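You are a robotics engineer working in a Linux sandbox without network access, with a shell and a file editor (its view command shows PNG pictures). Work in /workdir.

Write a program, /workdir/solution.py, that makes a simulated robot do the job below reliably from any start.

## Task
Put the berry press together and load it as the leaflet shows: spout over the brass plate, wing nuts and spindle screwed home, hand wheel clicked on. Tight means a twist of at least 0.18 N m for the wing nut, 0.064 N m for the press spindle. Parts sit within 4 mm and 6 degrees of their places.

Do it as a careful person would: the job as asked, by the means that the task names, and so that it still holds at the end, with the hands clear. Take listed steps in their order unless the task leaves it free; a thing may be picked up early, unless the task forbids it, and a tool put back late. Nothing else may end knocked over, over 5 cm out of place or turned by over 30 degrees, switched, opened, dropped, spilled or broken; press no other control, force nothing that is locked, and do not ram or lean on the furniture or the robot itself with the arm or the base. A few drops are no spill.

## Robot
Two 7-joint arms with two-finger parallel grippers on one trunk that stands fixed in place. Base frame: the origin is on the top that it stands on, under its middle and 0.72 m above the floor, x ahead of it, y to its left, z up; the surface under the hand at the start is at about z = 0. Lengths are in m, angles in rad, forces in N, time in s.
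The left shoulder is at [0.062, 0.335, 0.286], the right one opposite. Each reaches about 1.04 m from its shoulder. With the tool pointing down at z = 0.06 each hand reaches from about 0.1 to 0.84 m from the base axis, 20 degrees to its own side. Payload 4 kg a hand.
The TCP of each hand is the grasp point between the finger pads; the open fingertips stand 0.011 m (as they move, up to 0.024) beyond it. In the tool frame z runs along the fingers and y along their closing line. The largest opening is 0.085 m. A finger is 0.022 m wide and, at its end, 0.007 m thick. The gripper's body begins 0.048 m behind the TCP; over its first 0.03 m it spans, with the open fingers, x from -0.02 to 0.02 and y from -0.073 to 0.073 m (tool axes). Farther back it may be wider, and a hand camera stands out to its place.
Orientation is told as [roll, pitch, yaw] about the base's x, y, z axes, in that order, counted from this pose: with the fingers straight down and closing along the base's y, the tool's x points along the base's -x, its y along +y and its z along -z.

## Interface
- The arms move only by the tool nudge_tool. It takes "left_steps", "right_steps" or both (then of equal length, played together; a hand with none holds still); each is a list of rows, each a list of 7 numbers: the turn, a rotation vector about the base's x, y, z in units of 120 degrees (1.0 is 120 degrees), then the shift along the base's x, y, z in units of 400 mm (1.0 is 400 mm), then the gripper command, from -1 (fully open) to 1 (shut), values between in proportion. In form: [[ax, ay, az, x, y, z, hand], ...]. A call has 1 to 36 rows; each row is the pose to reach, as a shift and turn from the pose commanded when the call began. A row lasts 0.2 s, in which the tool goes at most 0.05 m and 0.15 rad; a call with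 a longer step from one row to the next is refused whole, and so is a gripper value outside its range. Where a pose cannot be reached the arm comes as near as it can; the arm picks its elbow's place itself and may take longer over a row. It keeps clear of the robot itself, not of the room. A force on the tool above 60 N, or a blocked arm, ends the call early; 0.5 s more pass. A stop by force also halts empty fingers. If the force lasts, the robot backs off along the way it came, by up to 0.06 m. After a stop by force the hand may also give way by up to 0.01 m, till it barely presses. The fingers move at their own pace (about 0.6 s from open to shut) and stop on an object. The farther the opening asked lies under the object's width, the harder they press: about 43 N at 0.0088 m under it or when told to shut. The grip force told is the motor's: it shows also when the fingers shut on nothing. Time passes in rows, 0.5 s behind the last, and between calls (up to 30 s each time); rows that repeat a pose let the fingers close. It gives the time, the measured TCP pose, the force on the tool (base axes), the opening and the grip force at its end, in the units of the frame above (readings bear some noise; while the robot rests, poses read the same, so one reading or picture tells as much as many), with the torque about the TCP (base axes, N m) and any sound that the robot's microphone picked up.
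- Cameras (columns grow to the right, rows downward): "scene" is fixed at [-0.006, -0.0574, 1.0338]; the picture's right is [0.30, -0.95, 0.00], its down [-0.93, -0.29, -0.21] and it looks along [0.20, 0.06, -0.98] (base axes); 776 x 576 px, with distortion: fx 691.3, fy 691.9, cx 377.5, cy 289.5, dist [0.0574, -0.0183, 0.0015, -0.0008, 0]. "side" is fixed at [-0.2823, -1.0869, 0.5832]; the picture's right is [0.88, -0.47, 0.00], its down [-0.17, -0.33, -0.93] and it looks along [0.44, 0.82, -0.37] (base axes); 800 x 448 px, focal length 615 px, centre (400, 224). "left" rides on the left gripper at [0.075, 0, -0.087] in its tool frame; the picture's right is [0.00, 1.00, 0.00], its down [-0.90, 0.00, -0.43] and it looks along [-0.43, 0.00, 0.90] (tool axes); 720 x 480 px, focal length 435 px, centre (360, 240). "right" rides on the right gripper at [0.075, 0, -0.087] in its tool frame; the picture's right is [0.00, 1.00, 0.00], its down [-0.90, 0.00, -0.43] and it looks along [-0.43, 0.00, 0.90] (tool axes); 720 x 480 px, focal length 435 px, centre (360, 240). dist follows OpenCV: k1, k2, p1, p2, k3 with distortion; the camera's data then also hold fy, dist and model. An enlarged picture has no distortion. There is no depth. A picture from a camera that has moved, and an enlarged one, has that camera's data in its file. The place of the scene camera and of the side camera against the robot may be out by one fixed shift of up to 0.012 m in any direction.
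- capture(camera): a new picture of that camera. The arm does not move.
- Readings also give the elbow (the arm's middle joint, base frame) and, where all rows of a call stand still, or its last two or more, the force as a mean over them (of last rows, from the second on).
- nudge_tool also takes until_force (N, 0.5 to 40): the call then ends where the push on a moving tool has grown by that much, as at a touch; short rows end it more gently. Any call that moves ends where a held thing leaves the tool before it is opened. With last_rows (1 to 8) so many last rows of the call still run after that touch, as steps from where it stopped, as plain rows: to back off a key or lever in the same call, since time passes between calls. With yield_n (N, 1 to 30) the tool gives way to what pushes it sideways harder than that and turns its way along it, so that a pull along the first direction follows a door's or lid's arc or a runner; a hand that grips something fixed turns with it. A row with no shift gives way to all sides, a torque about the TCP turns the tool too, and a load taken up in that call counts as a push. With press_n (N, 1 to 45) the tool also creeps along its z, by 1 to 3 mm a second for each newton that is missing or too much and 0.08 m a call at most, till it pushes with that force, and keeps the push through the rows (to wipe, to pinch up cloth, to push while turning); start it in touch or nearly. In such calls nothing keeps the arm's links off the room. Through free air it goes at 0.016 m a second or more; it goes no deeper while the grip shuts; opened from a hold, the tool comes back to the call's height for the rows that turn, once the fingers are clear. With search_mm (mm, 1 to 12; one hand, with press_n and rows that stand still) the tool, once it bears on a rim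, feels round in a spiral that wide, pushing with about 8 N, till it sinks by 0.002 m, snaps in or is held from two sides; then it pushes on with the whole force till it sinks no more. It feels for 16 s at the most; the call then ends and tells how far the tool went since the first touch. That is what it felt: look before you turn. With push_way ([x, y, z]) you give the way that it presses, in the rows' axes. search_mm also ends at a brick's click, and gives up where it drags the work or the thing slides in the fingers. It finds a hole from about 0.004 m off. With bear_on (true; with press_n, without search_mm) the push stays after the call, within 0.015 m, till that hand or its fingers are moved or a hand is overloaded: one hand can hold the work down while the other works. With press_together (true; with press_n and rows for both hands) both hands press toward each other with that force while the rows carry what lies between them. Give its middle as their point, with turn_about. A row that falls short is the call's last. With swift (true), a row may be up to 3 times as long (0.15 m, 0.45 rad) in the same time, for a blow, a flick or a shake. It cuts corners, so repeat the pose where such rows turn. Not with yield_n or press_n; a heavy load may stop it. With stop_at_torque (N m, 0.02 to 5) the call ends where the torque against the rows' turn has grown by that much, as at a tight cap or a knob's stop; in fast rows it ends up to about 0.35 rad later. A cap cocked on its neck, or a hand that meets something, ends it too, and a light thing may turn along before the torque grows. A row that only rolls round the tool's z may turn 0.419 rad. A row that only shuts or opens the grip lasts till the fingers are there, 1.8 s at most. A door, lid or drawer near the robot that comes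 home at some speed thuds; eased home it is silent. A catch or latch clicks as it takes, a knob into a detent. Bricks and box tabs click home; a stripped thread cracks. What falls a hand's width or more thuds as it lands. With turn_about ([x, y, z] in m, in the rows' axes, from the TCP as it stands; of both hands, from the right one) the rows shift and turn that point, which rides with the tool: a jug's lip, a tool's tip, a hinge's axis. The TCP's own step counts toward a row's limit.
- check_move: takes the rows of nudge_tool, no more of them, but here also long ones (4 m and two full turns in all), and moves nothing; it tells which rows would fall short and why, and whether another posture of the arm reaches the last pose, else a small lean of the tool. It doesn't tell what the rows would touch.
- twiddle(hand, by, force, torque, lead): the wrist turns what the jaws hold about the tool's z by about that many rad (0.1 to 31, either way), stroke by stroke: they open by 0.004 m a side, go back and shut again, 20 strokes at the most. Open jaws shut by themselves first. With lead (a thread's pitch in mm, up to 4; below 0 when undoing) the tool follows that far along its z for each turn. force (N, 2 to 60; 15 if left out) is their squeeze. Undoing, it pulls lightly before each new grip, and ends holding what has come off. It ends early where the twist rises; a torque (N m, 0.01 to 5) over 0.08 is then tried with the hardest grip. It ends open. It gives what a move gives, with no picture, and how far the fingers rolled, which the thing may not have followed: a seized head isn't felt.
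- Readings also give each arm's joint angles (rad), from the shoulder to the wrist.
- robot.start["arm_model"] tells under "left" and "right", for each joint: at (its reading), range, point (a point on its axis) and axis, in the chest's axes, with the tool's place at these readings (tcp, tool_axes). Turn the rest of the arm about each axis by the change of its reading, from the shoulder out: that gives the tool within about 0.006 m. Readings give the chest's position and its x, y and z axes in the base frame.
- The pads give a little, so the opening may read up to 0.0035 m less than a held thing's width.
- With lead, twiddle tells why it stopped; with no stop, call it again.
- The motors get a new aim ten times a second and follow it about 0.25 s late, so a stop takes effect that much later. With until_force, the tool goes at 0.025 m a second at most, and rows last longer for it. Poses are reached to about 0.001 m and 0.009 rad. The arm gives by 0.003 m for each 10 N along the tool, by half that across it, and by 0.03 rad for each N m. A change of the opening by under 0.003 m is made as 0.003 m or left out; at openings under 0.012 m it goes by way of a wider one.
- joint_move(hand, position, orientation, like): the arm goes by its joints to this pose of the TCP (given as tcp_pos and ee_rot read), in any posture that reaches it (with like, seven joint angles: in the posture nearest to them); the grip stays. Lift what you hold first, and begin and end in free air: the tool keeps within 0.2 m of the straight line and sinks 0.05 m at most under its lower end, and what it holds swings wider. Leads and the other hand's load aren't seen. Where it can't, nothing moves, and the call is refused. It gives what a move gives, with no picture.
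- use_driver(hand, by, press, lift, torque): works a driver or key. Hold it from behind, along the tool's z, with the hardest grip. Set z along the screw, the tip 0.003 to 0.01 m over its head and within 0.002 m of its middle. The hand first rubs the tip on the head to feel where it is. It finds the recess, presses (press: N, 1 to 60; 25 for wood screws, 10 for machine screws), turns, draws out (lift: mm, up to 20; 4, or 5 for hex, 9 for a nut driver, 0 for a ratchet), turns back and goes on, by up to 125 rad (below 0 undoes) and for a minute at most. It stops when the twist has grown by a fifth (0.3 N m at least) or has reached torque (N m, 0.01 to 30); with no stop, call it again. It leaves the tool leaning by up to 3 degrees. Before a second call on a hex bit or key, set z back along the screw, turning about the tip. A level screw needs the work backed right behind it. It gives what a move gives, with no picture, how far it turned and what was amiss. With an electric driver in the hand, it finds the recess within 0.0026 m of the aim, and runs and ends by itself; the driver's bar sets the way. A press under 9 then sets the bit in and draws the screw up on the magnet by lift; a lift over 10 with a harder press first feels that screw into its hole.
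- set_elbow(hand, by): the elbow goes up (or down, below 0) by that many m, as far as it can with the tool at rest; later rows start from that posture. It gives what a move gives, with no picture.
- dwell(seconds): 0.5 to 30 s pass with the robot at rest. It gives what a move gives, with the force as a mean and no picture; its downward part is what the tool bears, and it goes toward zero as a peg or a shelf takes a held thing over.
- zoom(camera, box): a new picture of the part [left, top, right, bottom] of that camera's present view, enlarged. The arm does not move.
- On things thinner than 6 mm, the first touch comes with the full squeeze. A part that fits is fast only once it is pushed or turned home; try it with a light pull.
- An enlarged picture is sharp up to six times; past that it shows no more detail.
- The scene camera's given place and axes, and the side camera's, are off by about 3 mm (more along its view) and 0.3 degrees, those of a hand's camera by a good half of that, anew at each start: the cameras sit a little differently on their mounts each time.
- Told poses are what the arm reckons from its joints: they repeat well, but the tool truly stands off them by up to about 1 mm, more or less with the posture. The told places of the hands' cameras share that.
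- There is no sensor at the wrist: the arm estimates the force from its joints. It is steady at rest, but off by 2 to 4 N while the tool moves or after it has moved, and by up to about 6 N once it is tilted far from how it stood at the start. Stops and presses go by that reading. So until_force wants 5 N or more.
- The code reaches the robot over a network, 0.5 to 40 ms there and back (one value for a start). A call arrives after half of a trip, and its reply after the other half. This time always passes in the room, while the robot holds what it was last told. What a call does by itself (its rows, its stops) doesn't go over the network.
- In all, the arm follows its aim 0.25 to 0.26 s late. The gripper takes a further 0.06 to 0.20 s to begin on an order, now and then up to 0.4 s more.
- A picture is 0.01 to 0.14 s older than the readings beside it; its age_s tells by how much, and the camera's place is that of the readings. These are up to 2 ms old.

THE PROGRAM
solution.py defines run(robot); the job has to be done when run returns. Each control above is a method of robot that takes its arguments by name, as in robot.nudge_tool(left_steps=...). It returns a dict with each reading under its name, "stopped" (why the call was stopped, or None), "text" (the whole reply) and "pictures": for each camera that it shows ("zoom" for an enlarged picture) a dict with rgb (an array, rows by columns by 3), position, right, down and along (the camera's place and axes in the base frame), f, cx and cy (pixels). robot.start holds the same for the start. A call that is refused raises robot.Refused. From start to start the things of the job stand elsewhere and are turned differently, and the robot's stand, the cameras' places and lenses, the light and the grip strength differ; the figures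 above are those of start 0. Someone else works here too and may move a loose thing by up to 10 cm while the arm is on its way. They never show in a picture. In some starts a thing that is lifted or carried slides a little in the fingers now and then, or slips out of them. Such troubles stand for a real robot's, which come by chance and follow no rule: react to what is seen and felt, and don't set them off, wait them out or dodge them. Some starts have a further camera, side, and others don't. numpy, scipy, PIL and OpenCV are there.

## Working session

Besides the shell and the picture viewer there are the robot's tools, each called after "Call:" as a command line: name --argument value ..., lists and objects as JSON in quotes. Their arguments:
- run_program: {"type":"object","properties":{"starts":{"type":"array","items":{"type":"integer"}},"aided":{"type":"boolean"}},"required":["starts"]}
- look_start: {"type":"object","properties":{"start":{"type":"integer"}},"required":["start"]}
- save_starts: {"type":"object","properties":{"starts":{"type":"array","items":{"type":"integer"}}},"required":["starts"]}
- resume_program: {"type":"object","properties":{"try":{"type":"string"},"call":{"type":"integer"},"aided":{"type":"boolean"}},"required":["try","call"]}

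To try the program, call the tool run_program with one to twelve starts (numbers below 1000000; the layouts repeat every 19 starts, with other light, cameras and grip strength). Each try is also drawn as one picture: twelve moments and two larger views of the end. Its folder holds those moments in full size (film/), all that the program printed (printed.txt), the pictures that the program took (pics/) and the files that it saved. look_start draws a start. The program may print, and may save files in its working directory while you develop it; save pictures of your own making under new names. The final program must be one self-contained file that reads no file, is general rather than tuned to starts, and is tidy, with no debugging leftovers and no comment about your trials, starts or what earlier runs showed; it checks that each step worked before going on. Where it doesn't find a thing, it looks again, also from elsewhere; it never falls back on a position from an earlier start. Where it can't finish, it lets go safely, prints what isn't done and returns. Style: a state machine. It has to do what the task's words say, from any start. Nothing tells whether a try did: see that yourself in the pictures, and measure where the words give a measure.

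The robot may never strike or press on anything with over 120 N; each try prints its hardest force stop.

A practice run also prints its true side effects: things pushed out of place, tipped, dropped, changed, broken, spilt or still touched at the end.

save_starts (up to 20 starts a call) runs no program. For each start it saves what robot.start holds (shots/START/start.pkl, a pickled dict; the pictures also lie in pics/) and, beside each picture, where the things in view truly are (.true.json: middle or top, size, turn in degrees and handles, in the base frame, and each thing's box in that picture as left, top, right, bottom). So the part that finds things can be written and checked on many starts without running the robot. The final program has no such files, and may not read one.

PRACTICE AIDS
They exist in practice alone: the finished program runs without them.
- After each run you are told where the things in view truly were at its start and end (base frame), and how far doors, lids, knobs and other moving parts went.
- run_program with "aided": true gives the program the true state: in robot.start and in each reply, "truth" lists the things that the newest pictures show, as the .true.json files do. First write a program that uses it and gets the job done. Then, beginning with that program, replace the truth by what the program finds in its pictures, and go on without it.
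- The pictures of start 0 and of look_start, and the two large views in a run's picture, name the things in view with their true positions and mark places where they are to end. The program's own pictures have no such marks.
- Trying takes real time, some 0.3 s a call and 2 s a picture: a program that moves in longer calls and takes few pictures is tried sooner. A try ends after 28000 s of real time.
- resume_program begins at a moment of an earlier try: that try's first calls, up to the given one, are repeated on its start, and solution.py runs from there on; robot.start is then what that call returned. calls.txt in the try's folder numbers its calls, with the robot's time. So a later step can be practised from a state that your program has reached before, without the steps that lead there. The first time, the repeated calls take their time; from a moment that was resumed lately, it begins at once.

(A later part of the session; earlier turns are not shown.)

```bash
cd /workdir && wc -l src/*.py dev/*.py && cat src/00_head.py src/14_things.py src/50_job.py
```

```text
    92 src/00_head.py
   130 src/10_shape.py
   166 src/12_parts.py
   132 src/14_things.py
   200 src/20_view.py
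    79 src/22_survey.py
   389 src/30_arm.py
   147 src/40_scene.py
   287 src/50_job.py
    13 dev/build.py
    37 dev/bundle.py
    26 dev/collect.py
     8 dev/common.py
    44 dev/core.py
    80 dev/debug.py
    31 dev/e1.py
    81 dev/geo.py
    44 dev/geodefs.py
    60 dev/lib0.py
    32 dev/m1.py
    15 dev/mont.py
    10 dev/show.py
    19 dev/t.py
     7 dev/t10.py
     5 dev/t11.py
    12 dev/t12.py
    14 dev/t2.py
    27 dev/t3.py
    15 dev/t4.py
     8 dev/t5.py
    35 dev/t6.py
    33 dev/t7.py
    24 dev/t8.py
    11 dev/t9.py
    23 dev/x.py
     9 dev/x1.py
  2345 total
"""Put the berry press together and load it, in the order of the leaflet."""

import collections
import enum
import functools
import heapq
import itertools

import cv2
import numpy as np
from scipy.spatial import ConvexHull
from scipy.spatial.transform import Rotation

cv2.setNumThreads(1)

MM = 0.001
DEG = np.pi / 180
X, Y, Z = np.eye(3)
HANDS = ("left", "right")

# Which of the turns about and shifts along x, y and z a fit may make.
ANY_WAY, UPRIGHT, ON_TABLE = (1, 1, 1, 1, 1, 1), (0, 0, 1, 1, 1, 1), (0, 0, 1, 1, 1, 0)
SHIFT_ONLY, SIDEWAYS = (0, 0, 0, 1, 1, 1), (0, 0, 0, 1, 1, 0)


# ----------------------------------------------------------------------------
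# Poses (4 x 4 matrices, in metres)
# ----------------------------------------------------------------------------

def unit(v):
    v = np.asarray(v, float)
    return v / np.maximum(np.linalg.norm(v, axis=-1, keepdims=True), 1e-12)


def rot(vector):
    return Rotation.from_rotvec(vector).as_matrix()


def rotvec(matrix):
    return Rotation.from_matrix(matrix[..., :3, :3]).as_rotvec()


def pose(position=(0, 0, 0), axes=np.eye(3)):
    position, axes = np.asarray(position, float), np.asarray(axes, float)
    out = np.zeros(np.broadcast_shapes(position.shape[:-1], axes.shape[:-2]) + (4, 4))
    out[..., :3, :3], out[..., :3, 3], out[..., 3, 3] = axes, position, 1
    return out


def turn(vector):
    return pose(axes=rot(vector))


def inv(frame):
    return np.linalg.inv(frame)


def apply(frame, points):
    """Points given in `frame`, told in the frame's parent; frames may be stacked."""
    points = np.asarray(points)
    if points.ndim == 1:
        return frame[..., :3, :3] @ points + frame[..., :3, 3]
    return points @ np.swapaxes(frame[..., :3, :3], -1, -2) + frame[..., None, :3, 3]


def angle(a, b):
    return np.arccos(np.clip(np.sum(unit(a) * unit(b), -1), -1, 1))


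def swing(a, b):
    """The rotation vector of the shortest turn from direction a to direction b."""
    return unit(np.cross(a, b)) * angle(a, b)[..., None]


def wrap(a):
    return (a + np.pi) % (2 * np.pi) - np.pi


def heading(v):
    return np.arctan2(v[..., 1], v[..., 0])


def compass(a):
    return np.stack([np.cos(a), np.sin(a), np.zeros_like(a)], -1)


def attitudes(tilts, step, yaws=(0,)):
    """Axes tilted by each of `tilts` toward all sides, `step` apart, each turned by each of `yaws`; in degrees."""
    return np.array([rot(compass(side) * tilt * DEG) @ rot(yaw * DEG * Z) for tilt in tilts for yaw in yaws
                     for side in np.linspace(0, 2 * np.pi, max(1, round(360 * np.sin(tilt * DEG) / step)), False)])


# ----------------------------------------------------------------------------
# The things of the job
# ----------------------------------------------------------------------------

# A tint weighs how much redder, yellower and lighter than the table a spot is, how busy it is, and
# whether its grain runs away from the robot. The last number is the threshold.
RED, PINK = (3, 0, 0.3, 0.5, 0, 0.8), (2.1, -3.4, -0.9, -0.5, 0, 0.6)
WHITE, STEEL = (-6, -2.8, -0.5, 0.6, 0, 1), (-4.8, -1.3, -1.4, 1.7, 0, 1)
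BROWN, DARK = (4.3, -1, 0, 2, 0, 0.4), (-1.5, 0.3, -0.7, 2.9, 0, 1.1)
SLATS, BRASS = (0.1, 1.2, -0.2, 2.3, 0, 0.9), (-0.4, 2.3, 1.4, 1.5, 0, 1.5)
BORED, PINE = (0, 0, 0.5, 2, 0, 0.6), (0, 0.6, 0.7, 0.3, 0.8, -0.4)

ALL_ROUND = range(0, 360, 15)

# `tool` is the hand's pose in the part's axes. Only a `final` grip lets the part be put into the press.
Grip = collections.namedtuple("Grip", "width tool cost final")

# A thread takes `length` mm above its seat and is tight from a twist of `tight` N m on.
# The fingers clear the part's head all round at an opening of `span` mm.
Thread = collections.namedtuple("Thread", "pitch length tight span")


def top_grips(width, floor, yaws=ALL_ROUND, leans=(0, 8, 16, 24, 32), offset=(0, 0), cost=0.0):
    """Grips from above across `width`, with the lowest corner of the fingertips at the height `floor`."""
    grips = []
    for yaw, lean in itertools.product(yaws, sorted({side * lean * DEG for lean in leans for side in (-1, 1)})):
        tips = pose(MM * np.array([offset[0] - 8 * np.sin(lean), offset[1], floor + 11 * abs(np.sin(lean))]))
        tool = turn(yaw * DEG * Z) @ tips @ pose(axes=rot(lean * Y) @ DOWN) @ pose(-finger_reach(width) * MM * Z)
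        grips.append(Grip(width, tool, cost + 0.8 * abs(lean) + 3 * lean ** 2, True))
    return grips


def side_grips(width, height, yaws=range(0, 360, 10), depths=(7, 4)):
    """Grips from the side or from below, with the fingertips `depths` past the axis, to hand a part over."""
    return [Grip(width, pose(height * MM * Z, rot(yaw * DEG * Z) @ rot(lean * DEG * Y) @ DOWN)
                 @ pose((depth - finger_reach(width)) * MM * Z), 2 - 0.1 * depth + abs(abs(lean) - 95) / 100, False)
            for yaw in yaws for lean in (-150, -135, -120, -105, -90, -75, 75, 90, 105, 120, 135, 150)
            for depth in depths]


class Thing:
    """Something on the table, how it looks, and where it was last seen.

    It looks the same after a turn by `period` degrees about its axis (0: after any turn).
    It stands within `askew` degrees of facing the robot.
    `grain` is the size in mm of the detail that would only mislead the search for its edges.
    """

    def __init__(self, name, shape, tint, period=0, tilts=(0,), askew=180, grain=0.3, by_hue=False,
                 least_share=0.42):
        self.name, self.shape, self.tint, self.period, self.tilts = name, shape, np.array(tint), period, tilts
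        self.askew, self.grain, self.by_hue, self.least_share = askew, grain, by_hue, least_share
        self.free = UPRIGHT
        self.pose = None

    @property
    def centre(self):
        return apply(self.pose, self.shape.centre)

    def lowest(self, poses):
        return apply(poses, self.shape.corners)[..., 2].min(-1)

    def guesses(self, about, spread, count, tumbled=False):
        """Poses in which it might lie with its middle near the point."""
        random = np.random.default_rng(1)
        tilts = random.choice([*self.tilts, 25, 50, 75, 90, 90, 105, 160, 180] if tumbled else self.tilts, count)
        yaws = np.linspace(-self.askew, self.askew, count, endpoint=False) * DEG
        axes = rot(compass(random.uniform(0, 2 * np.pi, count)) * tilts[:, None] * DEG) @ rot(np.outer(yaws, Z))
        return pose(about + random.normal(0, spread, (count, 3)) - axes @ self.shape.centre, axes)


class Part(Thing):
    """A part that goes into the press, centred on `base`, with its underside `height` mm above the table.

    It first meets its base `entry` mm above that. The fingers let go of it `fall` mm above that.
    """

    def __init__(self, name, shape, tint, base, height, entry, grips, across=0, squeeze=9, fall=0, thread=None,
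                 reversible=False, **looks):
        super().__init__(name, shape, tint, **looks)
        self.base, self.place, self.entry = base, pose((across * MM, 0, height * MM)), entry * MM
        self.grips, self.squeeze, self.thread, self.reversible = grips, squeeze, thread, reversible
        self.fall, self.free = fall * MM, ANY_WAY
        self.foot = getattr(base, "foot", base)
        self.fitted = False

    @property
    def seat(self):
        """Its pose once it is in its place."""
        seat, base = self.foot.pose @ self.place, self.base
        if base is not self.foot:
            top = base.shape.corners[:, 2].max() * Z
            seat[:3, 3] = apply(base.pose, top) - top + (self.place - base.place)[:3, 3]
        return seat

    def seen_at(self, at):
        upside_down = self.reversible and at[2, 2] < 0
        self.pose = at @ pose(2 * self.shape.centre, FLIP) if upside_down else at


def press_parts(foot):
    """The parts in the order of the leaflet."""
    by_spout = top_grips(18, 9.5, [-90], offset=(66, 0))
    by_wall = [grip for y in (-49, 49) for grip in top_grips(5, 9.5, leans=(0, 12), offset=(0, y), cost=0.5)]
    pan = Part("juice pan", pan_shape(), WHITE, foot, 14, 7, by_spout + by_wall, period=360)
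    strainer = Part("strainer plate", strainer_shape(), WHITE, pan, 18, 20, top_grips(57.4, 5), tilts=(0, 10))
    cage = Part("slatted cage", cage_shape(), SLATS, strainer, 22, 16, top_grips(72.5, 36) + side_grips(72.5, 15),
                reversible=True, tilts=(0, 12), grain=0.5)
    pouch = Part("berry pouch", pouch_shape(), PINK, cage, 32, 50, top_grips(53, 23) + side_grips(53, 12),
                 squeeze=4, fall=29, reversible=True, tilts=(0, 20), grain=0.8, by_hue=True)
    plate = Part("press plate", plate_shape(), BROWN, cage, 68, 14, top_grips(14, 11.5) + side_grips(58, 5),
                 tilts=(0, 12))
    block = Part("thrust block", block_shape(), DARK, plate, 78, 14, top_grips(34, 7) + side_grips(34, 8),
                 tilts=(0, 15, 30))
    yoke = Part("press yoke", yoke_shape(), RED, foot, 112, 28,
                top_grips(28, 2.5, (0, 180)) + top_grips(28, 5, (0, 180), cost=0.5), period=180, tilts=(0, 0, 10))
    nut_grips = side_grips(35.8, 13.5, (90, 270))
    for floor in (2, 4.5):
        nut_grips += top_grips(16, floor, (0, 180), [0], cost=0.1 * floor)
        nut_grips += top_grips(35.8, floor + 5, (90, 270), [0], cost=0.5 + 0.1 * floor)
    nuts = [Part("wing nut", nut_shape(), BRASS, foot, 124, 16, nut_grips, across=across,
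                 thread=Thread(1.25, 7.3, 0.18, 46),
                 period=180, tilts=(0, 0, 25, 50, 90, 122)) for across in (-POST, POST)]
    spindle = Part("press spindle", spindle_shape(), STEEL, yoke, 100, 31,
                   top_grips(28, 42.5, leans=[0]) + side_grips(11.5, 24) + side_grips(11.5, 17), 
                   thread=Thread(2.5, 26, 0.064, 36),
                   tilts=(0, 68, 79, 79, 90, 100), grain=0.7, by_hue=True, least_share=0.33)
    wheel = Part("hand wheel", wheel_shape(), RED, spindle, 156, 13, top_grips(58, 1.5) + side_grips(58, 6.5),
                 tilts=(0, 15))
    return [pan, strainer, cage, pouch, plate, block, yoke, *nuts, spindle, wheel]


# ----------------------------------------------------------------------------
# The job, as a state machine
# ----------------------------------------------------------------------------

class State(enum.Enum):
    """Each state is carried out by the method of Job that has its name, which gives the next state."""

    PREPARE = enum.auto()
    SURVEY = enum.auto()
    NEXT_PART = enum.auto()
    AIM = enum.auto()
    LOCATE = enum.auto()
    PICK = enum.auto()
    HAND_OVER = enum.auto()
    CARRY = enum.auto()
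    SET_IN = enum.auto()
    START_THREAD = enum.auto()
    SCREW = enum.auto()
    CLICK_ON = enum.auto()
    VERIFY = enum.auto()
    RECOVER = enum.auto()
    FINISH = enum.auto()
    DONE = enum.auto()


class Job:
    STATIONS = ((0.46, 0.47, 10), (0.58, 0.3, 15), (0.38, 0.26, 22), (0.5, 0.08, 10))   # camera x, |y|; lean
    LEAST_MERIT = 0.22
    MOST_SETBACKS = 3

    def __init__(self, robot):
        self.link = Link(robot)
        self.leaflet = Thing("leaflet", leaflet_shape(), WHITE, 360, askew=25)
        self.foot = Thing("press foot", foot_shape(), RED, 360)
        self.parts = press_parts(self.foot)
        socket = Thing("socket", socket_shape(), BORED)
        boards = [Thing("board", board_shape(), PINE, 180) for _ in range(2)]
        self.scene = Scene(self.link, [self.foot, self.leaflet, socket, *self.parts, *boards])
        self.arm = self.scene.arms[0]
        self.aimed = None         # the arm and the base that it has just measured
        self.setbacks = collections.Counter()
        self.trouble = None

    @property
    def part(self):
        """The part whose turn it is."""
        return next((part for part in self.parts if not part.fitted), None)

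    def run(self, state=State.PREPARE):
        while state is not State.DONE:
            try:
                state = getattr(self, state.name.lower())()
            except Setback as setback:
                self.trouble = setback
                self.setbacks[self.part] += 1
                state = State.RECOVER if self.setbacks[self.part] < self.MOST_SETBACKS else State.FINISH

    def use(self, arm):
        """Work with this arm, with the other one out of its way."""
        self.scene.other(arm).park()
        self.arm = arm
        return arm

    def move_press(self, foot_pose):
        """Note a new pose of the foot, with all that it carries."""
        for part in self.parts:
            if part.fitted:
                part.pose = foot_pose @ inv(self.foot.pose) @ part.pose
        self.foot.pose = foot_pose

    def measure_press(self, thing):
        """Measure the foot, and from close by one thing of the press; tells whether that was seen."""
        foot, frames = self.foot, [(self.foot.centre, 0.115)]
        if thing is not foot:
            frames.append((thing.centre, thing.shape.radius + 0.012))
        wide, *close = self.arm.inspect(thing.centre, *frames, variant=self.setbacks[self.part])
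        blockers = self.arm.hand_solids()[2:]
        at, share = refine(foot, foot.pose[None], [v.behind(blockers + self.scene.solids([foot])) for v in wide], 6, UPRIGHT)
        if share < foot.least_share:
            raise Lost("the press is no longer where it was seen")
        self.move_press(pose(-at[2, 3] * Z) @ at)
        if close:
            at, share = refine(thing, thing.pose[None], [v.behind(blockers + self.scene.solids([thing])) for v in close[0]])
            if share < thing.least_share:
                return False
            thing.seen_at(at)
        self.aimed = self.arm, thing
        return True

    # The states

    def prepare(self):
        for arm in self.scene.arms:
            arm.rise(arm.rest[2, 3])
        for arm in sorted(self.scene.arms, key=lambda arm: -arm.side * arm.tool[1, 3]):
            arm.park()
            arm.calibrate()
        return State.SURVEY

    def survey(self):
        views = []
        for arm in self.scene.arms[::-1]:
            self.use(arm)
            for x, y, lean in self.STATIONS:
                if arm.go(pose((x, y * arm.side, 0.52), tool_axes(0, -lean * DEG)) @ pose(-CAMERA_MOUNT[:3, 3])):
                    views.append(arm.look())
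        survey = Survey(views, self.scene.trunk)
        for thing in sorted(self.scene.things, key=lambda thing: thing is not self.leaflet and tuple(thing.tint) != RED):
            found = [at for merit, at in survey.candidates(thing) if merit > self.LEAST_MERIT] if not getattr(thing, "fitted", False) else [thing.pose]
            if thing is self.foot and found:
                self.move_press(found[0])
            elif thing is not self.foot:
                thing.pose = found[0] if found else None
            if found:
                survey.explain(thing)
                if thing is self.foot:
                    survey.bound(thing.centre, 0.56)
            elif thing in (self.foot, self.part):
                raise Lost(f"the {thing.name} is not to be seen")
        self.aimed = None
        return State.NEXT_PART

    def next_part(self):
        return State.AIM if self.part else State.FINISH

    def aim(self):
        part = self.part
        if part.pose is None:
            raise Lost(f"the {part.name} has not been seen")
        part.seen_at(part.pose)
        nearest = self.scene.arms[int(part.centre[1] < 0)]
        picker, grip, _ = next(self.scene.pickups(part), (nearest, None, 0))
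        placer = picker if grip is None or grip.final else self.scene.other(picker)
        if self.aimed != (placer, part.base):
            self.use(placer)
            if not self.measure_press(part.base):
                raise Setback(f"the {part.base.name} is not to be seen in the press")
        self.use(picker)
        return State.LOCATE

    def locate(self):
        part = self.part
        views, = self.arm.inspect(part.centre, (part.centre, part.shape.radius + 0.012), variant=self.setbacks[part])
        starts = np.concatenate([[part.pose], part.guesses(part.centre, 0.002, 300, tumbled=True)])
        at, share = refine(part, starts, [view.behind(self.scene.solids([part])) for view in views])
        if share < part.least_share:
            raise Lost(f"the {part.name} is no longer where it was seen")
        part.seen_at(at)
        return State.PICK

    def pick(self):
        part = self.part
        for arm, grip, gap in itertools.islice(self.scene.pickups(part), 12):
            tool = part.pose @ grip.tool
            self.use(arm).asked_gap = gap
            if arm.go(tool @ standoff(part, grip), [tool, pose(0.03 * Z) @ tool]):
                arm.take(part, grip)
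                arm.line(pose(0.025 * Z) @ arm.aim, speed=0.05)
                return State.CARRY if grip.final else State.HAND_OVER
        raise Setback(f"no hand can get at the {part.name}")

    def hand_over(self):
        part, giver, taker = self.part, self.arm, self.scene.other(self.arm)
        for tool, grip in itertools.islice(self.scene.meetings(giver), 0, 150, 5):
            if not giver.go(tool, [tool @ pose(-0.06 * Z)]):
                continue
            giver.check_hold()
            part.pose = giver.tool @ giver.in_hand
            first, second, before, goal = part.pose @ grip.tool @ np.array(
                [pose((0, -0.05, -0.08)), pose((0, 0.05, -0.08)), standoff(part, grip), pose()])
            taker.asked_gap = WIDE_OPEN
            if taker.go(first, [second, before, goal]):
                break
        else:
            raise Setback(f"the hands find no way to pass the {part.name}")
        views = [taker.look(part.centre, part.shape.radius + 0.008)]
        taker.travel(stepped([first, second]))
        views.append(taker.look(part.centre, part.shape.radius + 0.008))
        part.pose, share = refine(part, part.pose[None], views, 3)
        taker.asked_gap = min(WIDE_OPEN, grip.width + SLACK)
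        taker.travel(stepped([second, part.pose @ grip.tool @ standoff(part, grip)], 0.015))
        taker.take(part, grip)
        giver.release(min(WIDE_OPEN, giver.hold.width + SLACK))
        giver.line(giver.aim @ pose(-0.06 * Z))
        self.use(taker).check_hold()
        return State.CARRY

    def carry(self):
        part, arm = self.part, self.arm
        lift = pose((part.entry - part.fall + HOVER) * Z)
        onward = [pose(), *stroke(FIRST_STROKE)] if part.thread else [pose()]
        placings = self.scene.placings(arm, part, arm.in_hand, arm.hold.width)[:8]
        if not any(arm.go(lift @ tool, tool @ onward) for _, tool in placings):
            raise Setback(f"the {arm.name} arm finds no way to bring the {part.name} to the press")
        for _ in range(4):
            slid = arm.check_hold()
            arm.line(lift @ self.goal(), speed=0.05)
            if slid < 1.5 * MM:
                return State.START_THREAD if part.thread else State.CLICK_ON if part is self.parts[-1] else State.SET_IN
        raise Setback(f"the {part.name} keeps sliding in the fingers")

    def goal(self):
        """The tool pose, near its present one, at which the held part would be let go in its place."""
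        part, seat = self.part, self.part.seat
        now = inv(seat) @ self.arm.tool @ self.arm.in_hand
        yaw = rotvec(rot(swing(now[:3, 2], Z)) @ now[:3, :3])[2]
        if part.period and not part.thread:
            yaw = round(yaw / DEG / part.period) * part.period * DEG
        return pose(part.fall * Z) @ seat @ turn(yaw * Z) @ inv(self.arm.in_hand)

    def lower(self, rest):
        """Lower the held part till it bears, at most `rest` above its place; where it catches, try just beside."""
        part, arm = self.part, self.arm
        lift = pose((part.entry - part.fall + 0.003) * Z)
        for aside in [np.zeros(3), *(1.3 * MM * compass(np.array([0, 3, 1, 4, 2, 5]) * 60 * DEG))]:
            goal = pose(aside) @ self.goal()
            arm.line(lift @ goal, goal, speed=0.012, until_force=6)
            if arm.tool[2, 3] < goal[2, 3] + rest + 3.5 * MM:
                return
            arm.line(lift @ goal, speed=0.05)
            arm.check_hold()
        raise Setback(f"the {part.name} does not go down into its place")

    def set_in(self):
        part, arm = self.part, self.arm
        self.lower(0)
        arm.release(max(13, arm.hold.width + LET_GO))
        part.pose = part.seat @ turn(heading((inv(part.seat) @ part.pose)[:3, 0]) * Z)
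        arm.line(pose(0.035 * Z) @ arm.aim)
        return State.VERIFY

    def start_thread(self):
        part, arm = self.part, self.arm
        self.lower(part.thread.length * MM)
        arm.run(arm.aim @ arm.in_hand @ stroke(-FIRST_STROKE, 0.14) @ inv(arm.in_hand), press_n=3)
        arm.release(part.thread.span)
        return State.SCREW

    def screw(self):
        """Turn the part stroke by stroke. Its twist is what the wrist's torque drops by as the fingers open."""
        part, arm, thread = self.part, self.arm, self.part.thread
        lowest = (part.seat @ arm.hold.tool)[2, 3]
        end = pose(part.seat[:3, 3] * (X + Y), rot(swing(arm.aim[:3, 2], -Z)) @ arm.aim[:3, :3])
        height, roll = arm.aim[2, 3], 0.0
        wings = heading((inv(end) @ part.pose)[:3, 0])

        def rolled(to, step, pitch=0):
            rolls = np.linspace(roll, to, int(abs(to - roll) / step) + 2)
            heights = np.maximum(height - (rolls - roll) * pitch * MM / (2 * np.pi), lowest)
            return pose(np.outer(heights, Z)) @ end @ turn(np.outer(rolls, Z))

        for _ in range(int(3 * thread.length / thread.pitch) + 6):
            back = (wings + FIRST_STROKE) % np.pi - FIRST_STROKE if part.period else -FIRST_STROKE
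            arm.run(rolled(back, 0.4))
            roll = back
            arm.grip(0)
            way = rolled(0, 0.4 if height > lowest + 1.5 * thread.pitch * MM else 0.2, thread.pitch)
            arm.run(way[1:], stop_at_torque=0.5)
            roll = wrap(rotvec(inv(end) @ arm.tool)[2] + FIRST_STROKE / 2) - FIRST_STROKE / 2
            height, wings = np.interp(roll, (back, 0), way[[0, -1], 2, 3]), roll
            torque = arm.reading("torque")[2]
            arm.grip(thread.span)
            if torque - arm.reading("torque")[2] > thread.tight + 0.17:
                part.pose = part.seat @ turn(heading((inv(part.seat) @ arm.tool)[:3, 0]) * Z)
                arm.line(pose(0.04 * Z) @ arm.aim)
                return State.VERIFY
        raise Setback(f"the {part.name} does not get tight")

    def click_on(self):
        return State.DONE

    def verify(self):
        part = self.part
        self.arm.asked_gap = WIDE_OPEN
        self.measure_press(part)
        part.fitted = True
        return State.NEXT_PART

    def recover(self):
        return State.DONE

    def finish(self):
        return State.DONE


def run(robot):
    Job(robot).run()
```

```bash
cd /workdir && cat src/30_arm.py
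```

```text
# ----------------------------------------------------------------------------
# The arms
# ----------------------------------------------------------------------------

DOWN = np.diag([-1.0, 1.0, -1.0])
CAMERA_MOUNT = pose((0.075, 0, -0.087), rot(-25.46 * DEG * Y) @ rot(90 * DEG * Z))
CAMERA_F, CAMERA_WIDTH, CAMERA_HEIGHT = 435, 720, 480
WIDE_OPEN = 85               # mm
SLACK, LET_GO = 12, 6        # mm by which the fingers open wider than a part, to take it and to let it go
HOVER = 0.01                 # m by which a part waits above its base for the last look
FIRST_STROKE = 270 * DEG     # how far a thread is started before the first new grip


class Setback(Exception):
    """A step did not work; the state machine decides how to go on."""


class Lost(Setback):
    """A thing is not where it was thought to be."""


def tool_axes(yaw, lean=0.0, lean_to=None):
    """Fingers down with the camera on the side `yaw`, then the wrist leant toward `lean_to`."""
    lean_to = yaw if lean_to is None else lean_to
    return rot(lean * compass(lean_to + np.pi / 2)) @ rot((yaw + np.pi) * Z) @ DOWN


def between(start, goal, shares, extra_roll=0.0):
    """Poses on the way from start to goal: a straight line, a swing of the fingers and a roll about them."""
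    shares = np.asarray(shares, float)[:, None]
    tilt = swing(start[:3, 2], goal[:3, 2])
    roll = rotvec((rot(tilt) @ start[:3, :3]).T @ goal[:3, :3])[2] + extra_roll
    axes = rot(shares * tilt) @ start[:3, :3] @ rot(shares * roll * Z)
    return pose(start[:3, 3] + shares * (goal[:3, 3] - start[:3, 3]), axes)


def stepped(poses, shift=0.04, swivel=0.13):
    """The way through the poses, without the first, cut into steps no longer than given."""
    steps = []
    for a, b in zip(poses[:-1], poses[1:]):
        length = max(np.linalg.norm(b[:3, 3] - a[:3, 3]) / shift, np.linalg.norm(rotvec(inv(a) @ b)) / swivel)
        if length > 1e-6 or not steps:
            steps.extend(between(a, b, np.linspace(0, 1, int(length) + 2)[1:]))
    return np.array(steps).reshape(-1, 4, 4)


def stroke(by, step=0.3):
    """Turns about the fingers, up to the angle `by`; above zero they screw a thread in."""
    return turn(np.outer(np.linspace(0, by, int(abs(by) / step) + 2)[1:], Z))


class Chain:
    """The joints of one arm, to foresee its postures."""

    def __init__(self, model, chest):
        self.at, self.limits = np.array(model["at"]), np.array(model["range"])
        self.points, self.axes = apply(chest, model["point"]), unit(model["axis"]) @ chest[:3, :3].T
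        self.tool = chest @ pose(model["tcp"], rot(rotvec(np.array(model["tool_axes"]).T)))
        self.spins = np.cross(np.eye(3), self.axes[:, None])
        self.shoulder = self.points[1]
        corners = np.vstack([self.points[[1, 3, 5]], self.tool[:3, 3]])
        self.upper, self.fore, self.hand = np.linalg.norm(np.diff(corners, axis=0), axis=1)

    def forward(self, joints):
        change = (joints - self.at)[:, None, None]
        turns = np.eye(3) + np.sin(change) * self.spins + (1 - np.cos(change)) * self.spins @ self.spins
        links = pose(self.points - (turns @ self.points[..., None])[..., 0], turns)
        links = np.array(list(itertools.accumulate(links, np.matmul)))
        points = (links[:, :3, :3] @ self.points[..., None])[..., 0] + links[:, :3, 3]
        return links[-1] @ self.tool, points, (links[:, :3, :3] @ self.axes[..., None])[..., 0]

    def follow(self, joints, tools):
        """The last joint angles, and elbow and wrist along the way, as the tool runs through the poses.

        None where a joint would come to its end.
        """
        bends = []
        room = np.minimum(0.04, np.minimum(joints - self.limits[:, 0], self.limits[:, 1] - joints) - 0.02)
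        for goal in tools:
            for _ in range(8):
                tool, points, axes = self.forward(joints)
                error = np.r_[goal[:3, 3] - tool[:3, 3], np.cross(tool[:3, :3].T, goal[:3, :3].T).sum(0) / 2]
                if np.abs(error).max() < 0.004:
                    break
                jacobian = np.vstack([np.cross(axes, tool[:3, 3] - points).T, axes.T])
                joints = joints + jacobian.T @ np.linalg.solve(jacobian @ jacobian.T + 2e-4 * np.eye(6), error)
            else:
                return None
            if np.any(joints < self.limits[:, 0] + room) or np.any(joints > self.limits[:, 1] - room):
                return None
            bends.append(points[[3, 5]])
        return joints, np.array(bends)

    def strain(self, tools):
        """How awkward each tool pose is with the elbow up: near 0 for easy, 1 near a joint's end, else infinite."""
        reach = tools[..., :3, 3] - self.hand * tools[..., :3, 2] - self.shoulder
        span, out = np.linalg.norm(reach, axis=-1), unit(reach)
        bend = np.arccos(np.clip((span ** 2 - self.upper ** 2 - self.fore ** 2) / (2 * self.upper * self.fore), -1, 1))
        rise = np.arctan2(self.fore * np.sin(bend), self.upper + self.fore * np.cos(bend))[..., None]
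        hinge = unit(np.cross(Z, out))
        forearm = unit(reach - self.upper * (np.cos(rise) * out + np.sin(rise) * np.cross(out, hinge)))
        fingers = tools[..., :3, 2]
        middle = unit(forearm + fingers)
        hinge = hinge - 2 * middle * np.sum(middle * hinge, -1, keepdims=True)
        roll, wrist = angle(hinge, -tools[..., :3, 1]), angle(forearm, fingers)
        room = np.minimum.reduce([2.5 - bend, 0.4 * (bend - 0.4), 2.0 - wrist, 0.4 * (2.9 - roll), out[..., 0] + 0.2])
        return np.where(room > 0, np.exp(-np.maximum(room, 0) / 0.12) + 0.06 * roll, np.inf)


class Link:
    """The line to the robot, with the newest readings."""

    def __init__(self, robot):
        self.robot, self.readings = robot, robot.start

    def call(self, control, **arguments):
        try:
            reply = getattr(self.robot, control)(**arguments)
        except self.robot.Refused as refusal:
            raise Setback(f"{control} was refused: {refusal}") from refusal
        if "left_tcp_pos" in reply:
            self.readings = reply
        return reply


class Arm:
    """One arm with its hand and camera."""

    def __init__(self, link, name, scene):
        start = link.robot.start
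        self.link, self.name, self.scene = link, name, scene
        self.side = 1 if name == "left" else -1
        self.chain = Chain(start["arm_model"][name], pose(start["chest position"], np.array(start["chest axes"]).T))
        self.rest = pose((0.43, 0.47 * self.side, 0.38), tool_axes(0.35 * self.side))
        self.mount = CAMERA_MOUNT
        self.aim = self.tool      # the pose that the arm is told to hold
        self.asked_gap = WIDE_OPEN
        self.held = None          # the part in the fingers
        self.in_hand = None       # its pose in the tool's axes
        self.hold = None          # the grip by which it was taken
        self.depth_error = None   # by how much the one camera misjudges its distance

    # Readings

    def reading(self, what):
        return np.array(self.link.readings[f"{self.name}_{what}"], float)

    @property
    def tool(self):
        return pose(self.reading("tcp_pos"), Rotation.from_euler("xyz", self.reading("ee_rot")).as_matrix() @ DOWN)

    @property
    def gap(self):
        return float(self.reading("finger_gap")) / MM

    def hand_solids(self):
        solids = [(finger_shape(round(self.gap)), self.tool), (PALM, self.tool)]
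        return solids + [(self.held.shape, self.tool @ self.in_hand)] if self.held else solids

    def arm_solids(self):
        shoulder, elbow, wrist = self.chain.forward(self.reading("joint angles"))[1][[1, 3, 5]]
        return [(UPPER_ARM, pose(shoulder, rot(swing(Z, elbow - shoulder)))),
                (FOREARM, pose(elbow, rot(swing(Z, wrist - elbow))))]

    # Plain moves

    def _rows(self, tools):
        start, turns = self.aim, [np.zeros(3)]
        for vector in rotvec(tools[:, :3, :3] @ start[:3, :3].T):
            turns.append(min(vector, vector - 2 * np.pi * unit(vector), key=lambda v: np.linalg.norm(v - turns[-1])))
        turns = np.array(turns[1:]) / (120 * DEG)
        grip = np.full(len(tools), np.clip(1 - 2 * self.asked_gap / WIDE_OPEN, -1, 1))
        return {f"{self.name}_steps": np.column_stack([turns, (tools[:, :3, 3] - start[:3, 3]) / 0.4, grip]).tolist()}

    def run(self, tools, **options):
        """Play the poses as rows. Gives why the arm was stopped, or None."""
        for chunk in np.array_split(np.asarray(tools), (len(tools) + 35) // 36):
            while len(chunk):
                far = np.flatnonzero(np.linalg.norm(rotvec(inv(self.aim) @ chunk), axis=1) > 2.9)
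                now, chunk = np.split(chunk, [far[0] if len(far) else len(chunk)])
                stopped = self.link.call("nudge_tool", **self._rows(now), **options)["stopped"]
                astray = stopped or "press_n" in options or np.abs(self.tool - now[-1])[:3, 3].max() > 4 * MM
                self.aim = self.tool if astray else now[-1]
                if stopped:
                    return stopped
        return None

    def line(self, *goals, speed=0.1, **options):
        """Go straight through the goals, at `speed` m/s."""
        return self.run(stepped([self.aim, *goals], speed * 0.2, min(0.13, 0.03 + speed)), **options)

    def grip(self, gap):
        self.asked_gap = gap
        self.run([self.aim])

    def release(self, gap):
        """Open the fingers; what they held is taken to be where it was let go."""
        if self.held:
            self.held.pose = self.tool @ self.in_hand
        self.held = self.in_hand = None
        self.grip(gap)

    # Planned moves

    def body_points(self, gap=None):
        """Points on the hand, and on what it holds, in the tool's axes."""
        points = [finger_shape(round(max(self.gap, self.asked_gap) if gap is None else min(gap, WIDE_OPEN))).surface, PALM.surface]
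        if self.held:
            points.append(apply(self.in_hand, self.held.shape.surface))
        return np.vstack(points)

    def _margin(self, tools, bends):
        """How well hand and forearm keep clear on a way: by 0.02, 0.01 or 0 m. Near its ends less is needed."""
        room = self.scene.room(self, tools, self.body_points()[::3])
        forearm = bends[:, :1] + np.linspace(0.3, 1, 8)[:, None] * (bends[:, 1:] - bends[:, :1])
        arm_room = clearance(forearm, self.scene.obstacles(self), 0.06)
        gone = np.r_[0, np.cumsum(np.linalg.norm(np.diff(tools[:, :2, 3], axis=0), axis=1))]
        for margin in (0.02, 0.01):
            need = np.minimum(room[0] + 5 * margin * gone, room[-1] + 5 * margin * (gone[-1] - gone)) - 0.004
            if (np.all(room >= np.minimum(need, margin))
                    and arm_room.min() > min(arm_room[0], arm_room[-1], 0.045 + margin) - 0.005):
                return margin
        return 0

    def reaches(self, tools):
        """Whether the robot finds every pose of this way in reach."""
        some = np.unique(np.linspace(0, len(tools) - 1, 36).round().astype(int))
        return "fall short" not in self.link.call("check_move", **self._rows(tools[some]))["text"]

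    def route(self, goal, then=()):
        """A clear way to the goal from which the arm can go on straight through `then`, or None."""
        start, joints = self.aim, self.reading("joint angles")
        roll = rotvec((rot(swing(start[:3, 2], goal[:3, 2])) @ start[:3, :3]).T @ goal[:3, :3])[2]
        heights = [0] + [z for z in (0.14, 0.2, 0.26, 0.34, 0.42) if z > min(start[2, 3], goal[2, 3]) + 0.02]
        onward = stepped([goal, *then])
        tight = []
        for forward in ((0, 0), (0.05, 0), (0, 0.05), (0.06, 0.06), (0.15, 0.15)):
            ways = []
            for extra, height in itertools.product((0, -np.copysign(2 * np.pi, roll)), heights):
                ends = [pose((x, 0, max(0, height - end[2, 3]))) @ end for x, end in zip(forward, (start, goal))]
                count = int(max(abs(roll + extra) / 0.3, np.linalg.norm(goal[:3, 3] - start[:3, 3]) / 0.15)) + 2
                way = stepped([start, *between(*ends, np.linspace(0, 1, count), extra), goal])
                posture = self.chain.follow(joints, way)
                if posture and self.chain.follow(posture[0], onward):
                    ways.append((len(way) + 15 * np.abs(posture[0][[4, 6]]).sum(), way, posture[1]))
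            for _, way, bends in sorted(ways, key=lambda entry: entry[0]):
                margin = self._margin(np.concatenate([[start], stepped([start, *way], 0.02)]), bends)
                if margin == 0.02 and self.reaches(np.concatenate([way, onward])):
                    return way
                tight += [way] * (margin == 0.01)
        return next((way for way in tight[:3] if self.reaches(np.concatenate([way, onward]))), None)

    def travel(self, way):
        stopped = self.run(np.concatenate([way, way[-1:]]))
        if stopped or np.linalg.norm(self.tool[:3, 3] - way[-1][:3, 3]) > 0.008:
            raise Setback(f"the {self.name} arm did not arrive ({stopped})")
        self.aim = between(self.aim, self.tool, [0.25])[0]

    def go(self, goal, then=()):
        """Travel to the goal if there is a way; tells whether there was."""
        way = self.route(goal, then)
        if way is not None:
            self.travel(way)
        return way is not None

    def rise(self, height):
        """Straight up, as far toward `height` as the arm gets."""
        way = stepped([self.aim, pose(Z * max(0, height - self.aim[2, 3])) @ self.aim], 0.03)
        while len(way) and not self.chain.follow(self.reading("joint angles"), way):
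            way = way[:-1]
        if len(way):
            self.run(way)

    def park(self):
        """Go to the resting pose, out of the other arm's way, with the elbow up and the wrist unwound."""
        def away():
            return np.abs(self.tool - self.rest).max() > 0.02

        if away() and not self.go(self.rest):
            self.rise(self.rest[2, 3])
        easy = np.array([-0.35, 0.1, 0, 1.55, 0, 1.5, 0])
        if away() or np.abs(self.reading("joint angles") - easy).max() > 0.7:
            self.link.call("joint_move", hand=self.name, position=self.rest[:3, 3].tolist(), like=easy.tolist(),
                           orientation=Rotation.from_matrix(self.rest[:3, :3] @ DOWN).as_euler("xyz").tolist())
            self.aim = self.tool

    # The camera

    def look(self, at=None, radius=None):
        """A view from the hand's camera, enlarged about the point `at` if one is given."""
        camera = self.tool @ self.mount
        if at is None:
            data = self.link.call("capture", camera=self.name)["pictures"][self.name]
        else:
            x, y, depth = apply(inv(camera), at)
            depth = max(depth, 0.03)
            half = np.clip(CAMERA_F * radius / depth, 40, CAMERA_HEIGHT / 2) * np.array([1.5, 1])
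            size = np.array([CAMERA_WIDTH, CAMERA_HEIGHT])
            middle = np.clip(size / 2 + CAMERA_F * np.array([x, y]) / depth, half, size - half)
            box = np.r_[middle - half, middle + half].round().astype(int).tolist()
            data = self.link.call("zoom", camera=self.name, box=box)["pictures"]["zoom"]
        return View(Picture(data), camera, self.hand_solids()[:1] + self.scene.other(self).hand_solids()[:2])

    def calibrate(self):
        """Find how the camera sits on the hand from where it sees the finger pads."""
        views = [self.look(apply(self.tool, (0, side * 0.046, -0.008)), 0.022) for side in (-1, 1)]
        views = [View(view.picture, CAMERA_MOUNT) for view in views]
        pads = pad_shape(self.gap)
        starts = pose(list(itertools.product((-3 * MM, 0, 3 * MM), repeat=3)))
        found, scores = fit(pads, starts, views, (3, 2, 1.5, 1, 1, 0.5, 0.5, 0.3), 200, SHIFT_ONLY)
        found, scores = fit(pads, found[:1], views, (0.5, 0.5, 0.3, 0.3) + (0.15,) * 8)
        good = scores[0] > 0.6 and np.linalg.norm(rotvec(found[0])) < 1.5 * DEG
        if good:
            self.mount = inv(found[0]) @ CAMERA_MOUNT
        return good

    def inspect(self, at, *frames, variant=0):
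        """Look at a point from two places side by side. For each (point, radius) in `frames`, gives both views."""
        far = max(0.2, 3 * min(radius for _, radius in frames))
        back = pose(-CAMERA_MOUNT[:3, 3] - far * rot(-(7 if self.held else 15) * DEG * Y) @ Z)
        tools = pose(at, [tool_axes(yaw * DEG, lean * DEG) for lean in (0, 15, 30) for yaw in ALL_ROUND]) @ back
        pairs = np.stack([tools @ pose(side * 0.33 * far * Y) for side in (-1, 1)], 1)
        costs = (self.chain.strain(pairs).sum(1) + angle(tools[:, :3, 2], -Z)
                 + 0.1 * np.linalg.norm(rotvec(inv(self.tool) @ tools), axis=1)
                 + bool(variant) * np.random.default_rng(variant).uniform(0, 2, len(tools)))
        for pair in pairs[np.argsort(costs)[:min(30, np.isfinite(costs).sum())]]:
            first, second = sorted(pair, key=lambda tool: np.linalg.norm(tool[:3, 3] - self.tool[:3, 3]))
            if (self.scene.room(self, between(first, second, np.linspace(0, 1, 5)), self.body_points()).min() > 0.015
                    and self.go(first, [second])):
                views = [self.look(*frame) for frame in frames]
                self.travel(stepped([first, second]))
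                return [[view, self.look(*frame)] for view, frame in zip(views, frames)]
        raise Setback(f"the {self.name} hand finds no place to look from")

    # Holding

    def take(self, part, grip):
        """From just before the part: look once more, close in and grasp."""
        view = self.look(part.centre, part.shape.radius + 0.01).behind(self.scene.solids([part]))
        camera = view.camera
        seen, share = refine(part, (inv(camera) @ part.pose)[None], [view.within(camera)], 2, SIDEWAYS)
        if share < 0.6 * part.least_share or np.linalg.norm((camera @ seen - part.pose)[:3, 3]) > 2.5 * MM:
            raise Setback(f"the {part.name} is no longer where it was seen")
        part.pose = (camera @ seen + part.pose) / 2
        goal = part.pose @ grip.tool
        if self.line(goal @ pose(apply(inv(goal), self.aim[:3, 3]) * Z), goal, speed=0.02, until_force=8):
            self.line(self.aim @ pose(-0.03 * Z))
            raise Setback(f"the fingers met something on the way to the {part.name}")
        self.grip(max(0, grip.width - part.squeeze))
        if not self.feels(grip):
            self.grip(min(WIDE_OPEN, grip.width + 12))
            self.line(self.aim @ pose(-0.03 * Z))
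            raise Setback(f"the fingers did not close on the {part.name}")
        self.held, self.hold, self.in_hand = part, grip, inv(grip.tool)
        seen, centre = self._see_held(), apply(inv(self.tool), part.centre)
        sight = unit(centre - self.mount[:3, 3])
        self.depth_error = sight * np.clip((apply(seen, part.shape.centre) - centre) @ sight, -3 * MM, 3 * MM)

    def feels(self, grip):
        """Whether the fingers have stopped on something as wide as the grip."""
        return self.gap > self.asked_gap + 0.6 and abs(self.gap - grip.width + 1) < 4.5

    def _see_held(self):
        """The pose of the held part in the tool's axes, as the hand's camera sees it.

        One picture does not tell the distance of a part without sharp edges, nor the tilt of a rounded one.
        """
        part = self.held
        centre = apply(self.in_hand, part.shape.centre)
        sight = turn(swing(Z, (centre - self.mount[:3, 3]) * (X + Z)))
        views = [self.look(apply(self.tool, centre), part.shape.radius + 0.008).within(self.tool @ sight)]
        start, shifts = inv(sight) @ self.in_hand, (1, 1, not part.by_hue)
        seen, share = refine(part, start[None], views, 3, (0, 0, 0, *shifts))
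        if not part.shape.rounded:
            turns = (bool(part.period), 1, bool(part.period))
            tipped, tipped_share = refine(part, np.array([start, seen]), views, 3, (*turns, *shifts))
            if tipped_share > share + 0.4 * np.linalg.norm(rotvec(inv(seen) @ tipped)):
                seen = tipped
        return sight @ seen

    def check_hold(self):
        """Feel and see how the part sits in the fingers; gives how far it has slid, in m."""
        part, before = self.held, self.in_hand
        if not self.feels(self.hold):
            self.release(WIDE_OPEN)
            raise Lost(f"the {part.name} is no longer in the fingers")
        self.in_hand = pose(-self.depth_error) @ self._see_held()
        return np.linalg.norm(apply(self.in_hand - before, part.shape.corners), axis=1).max()
```

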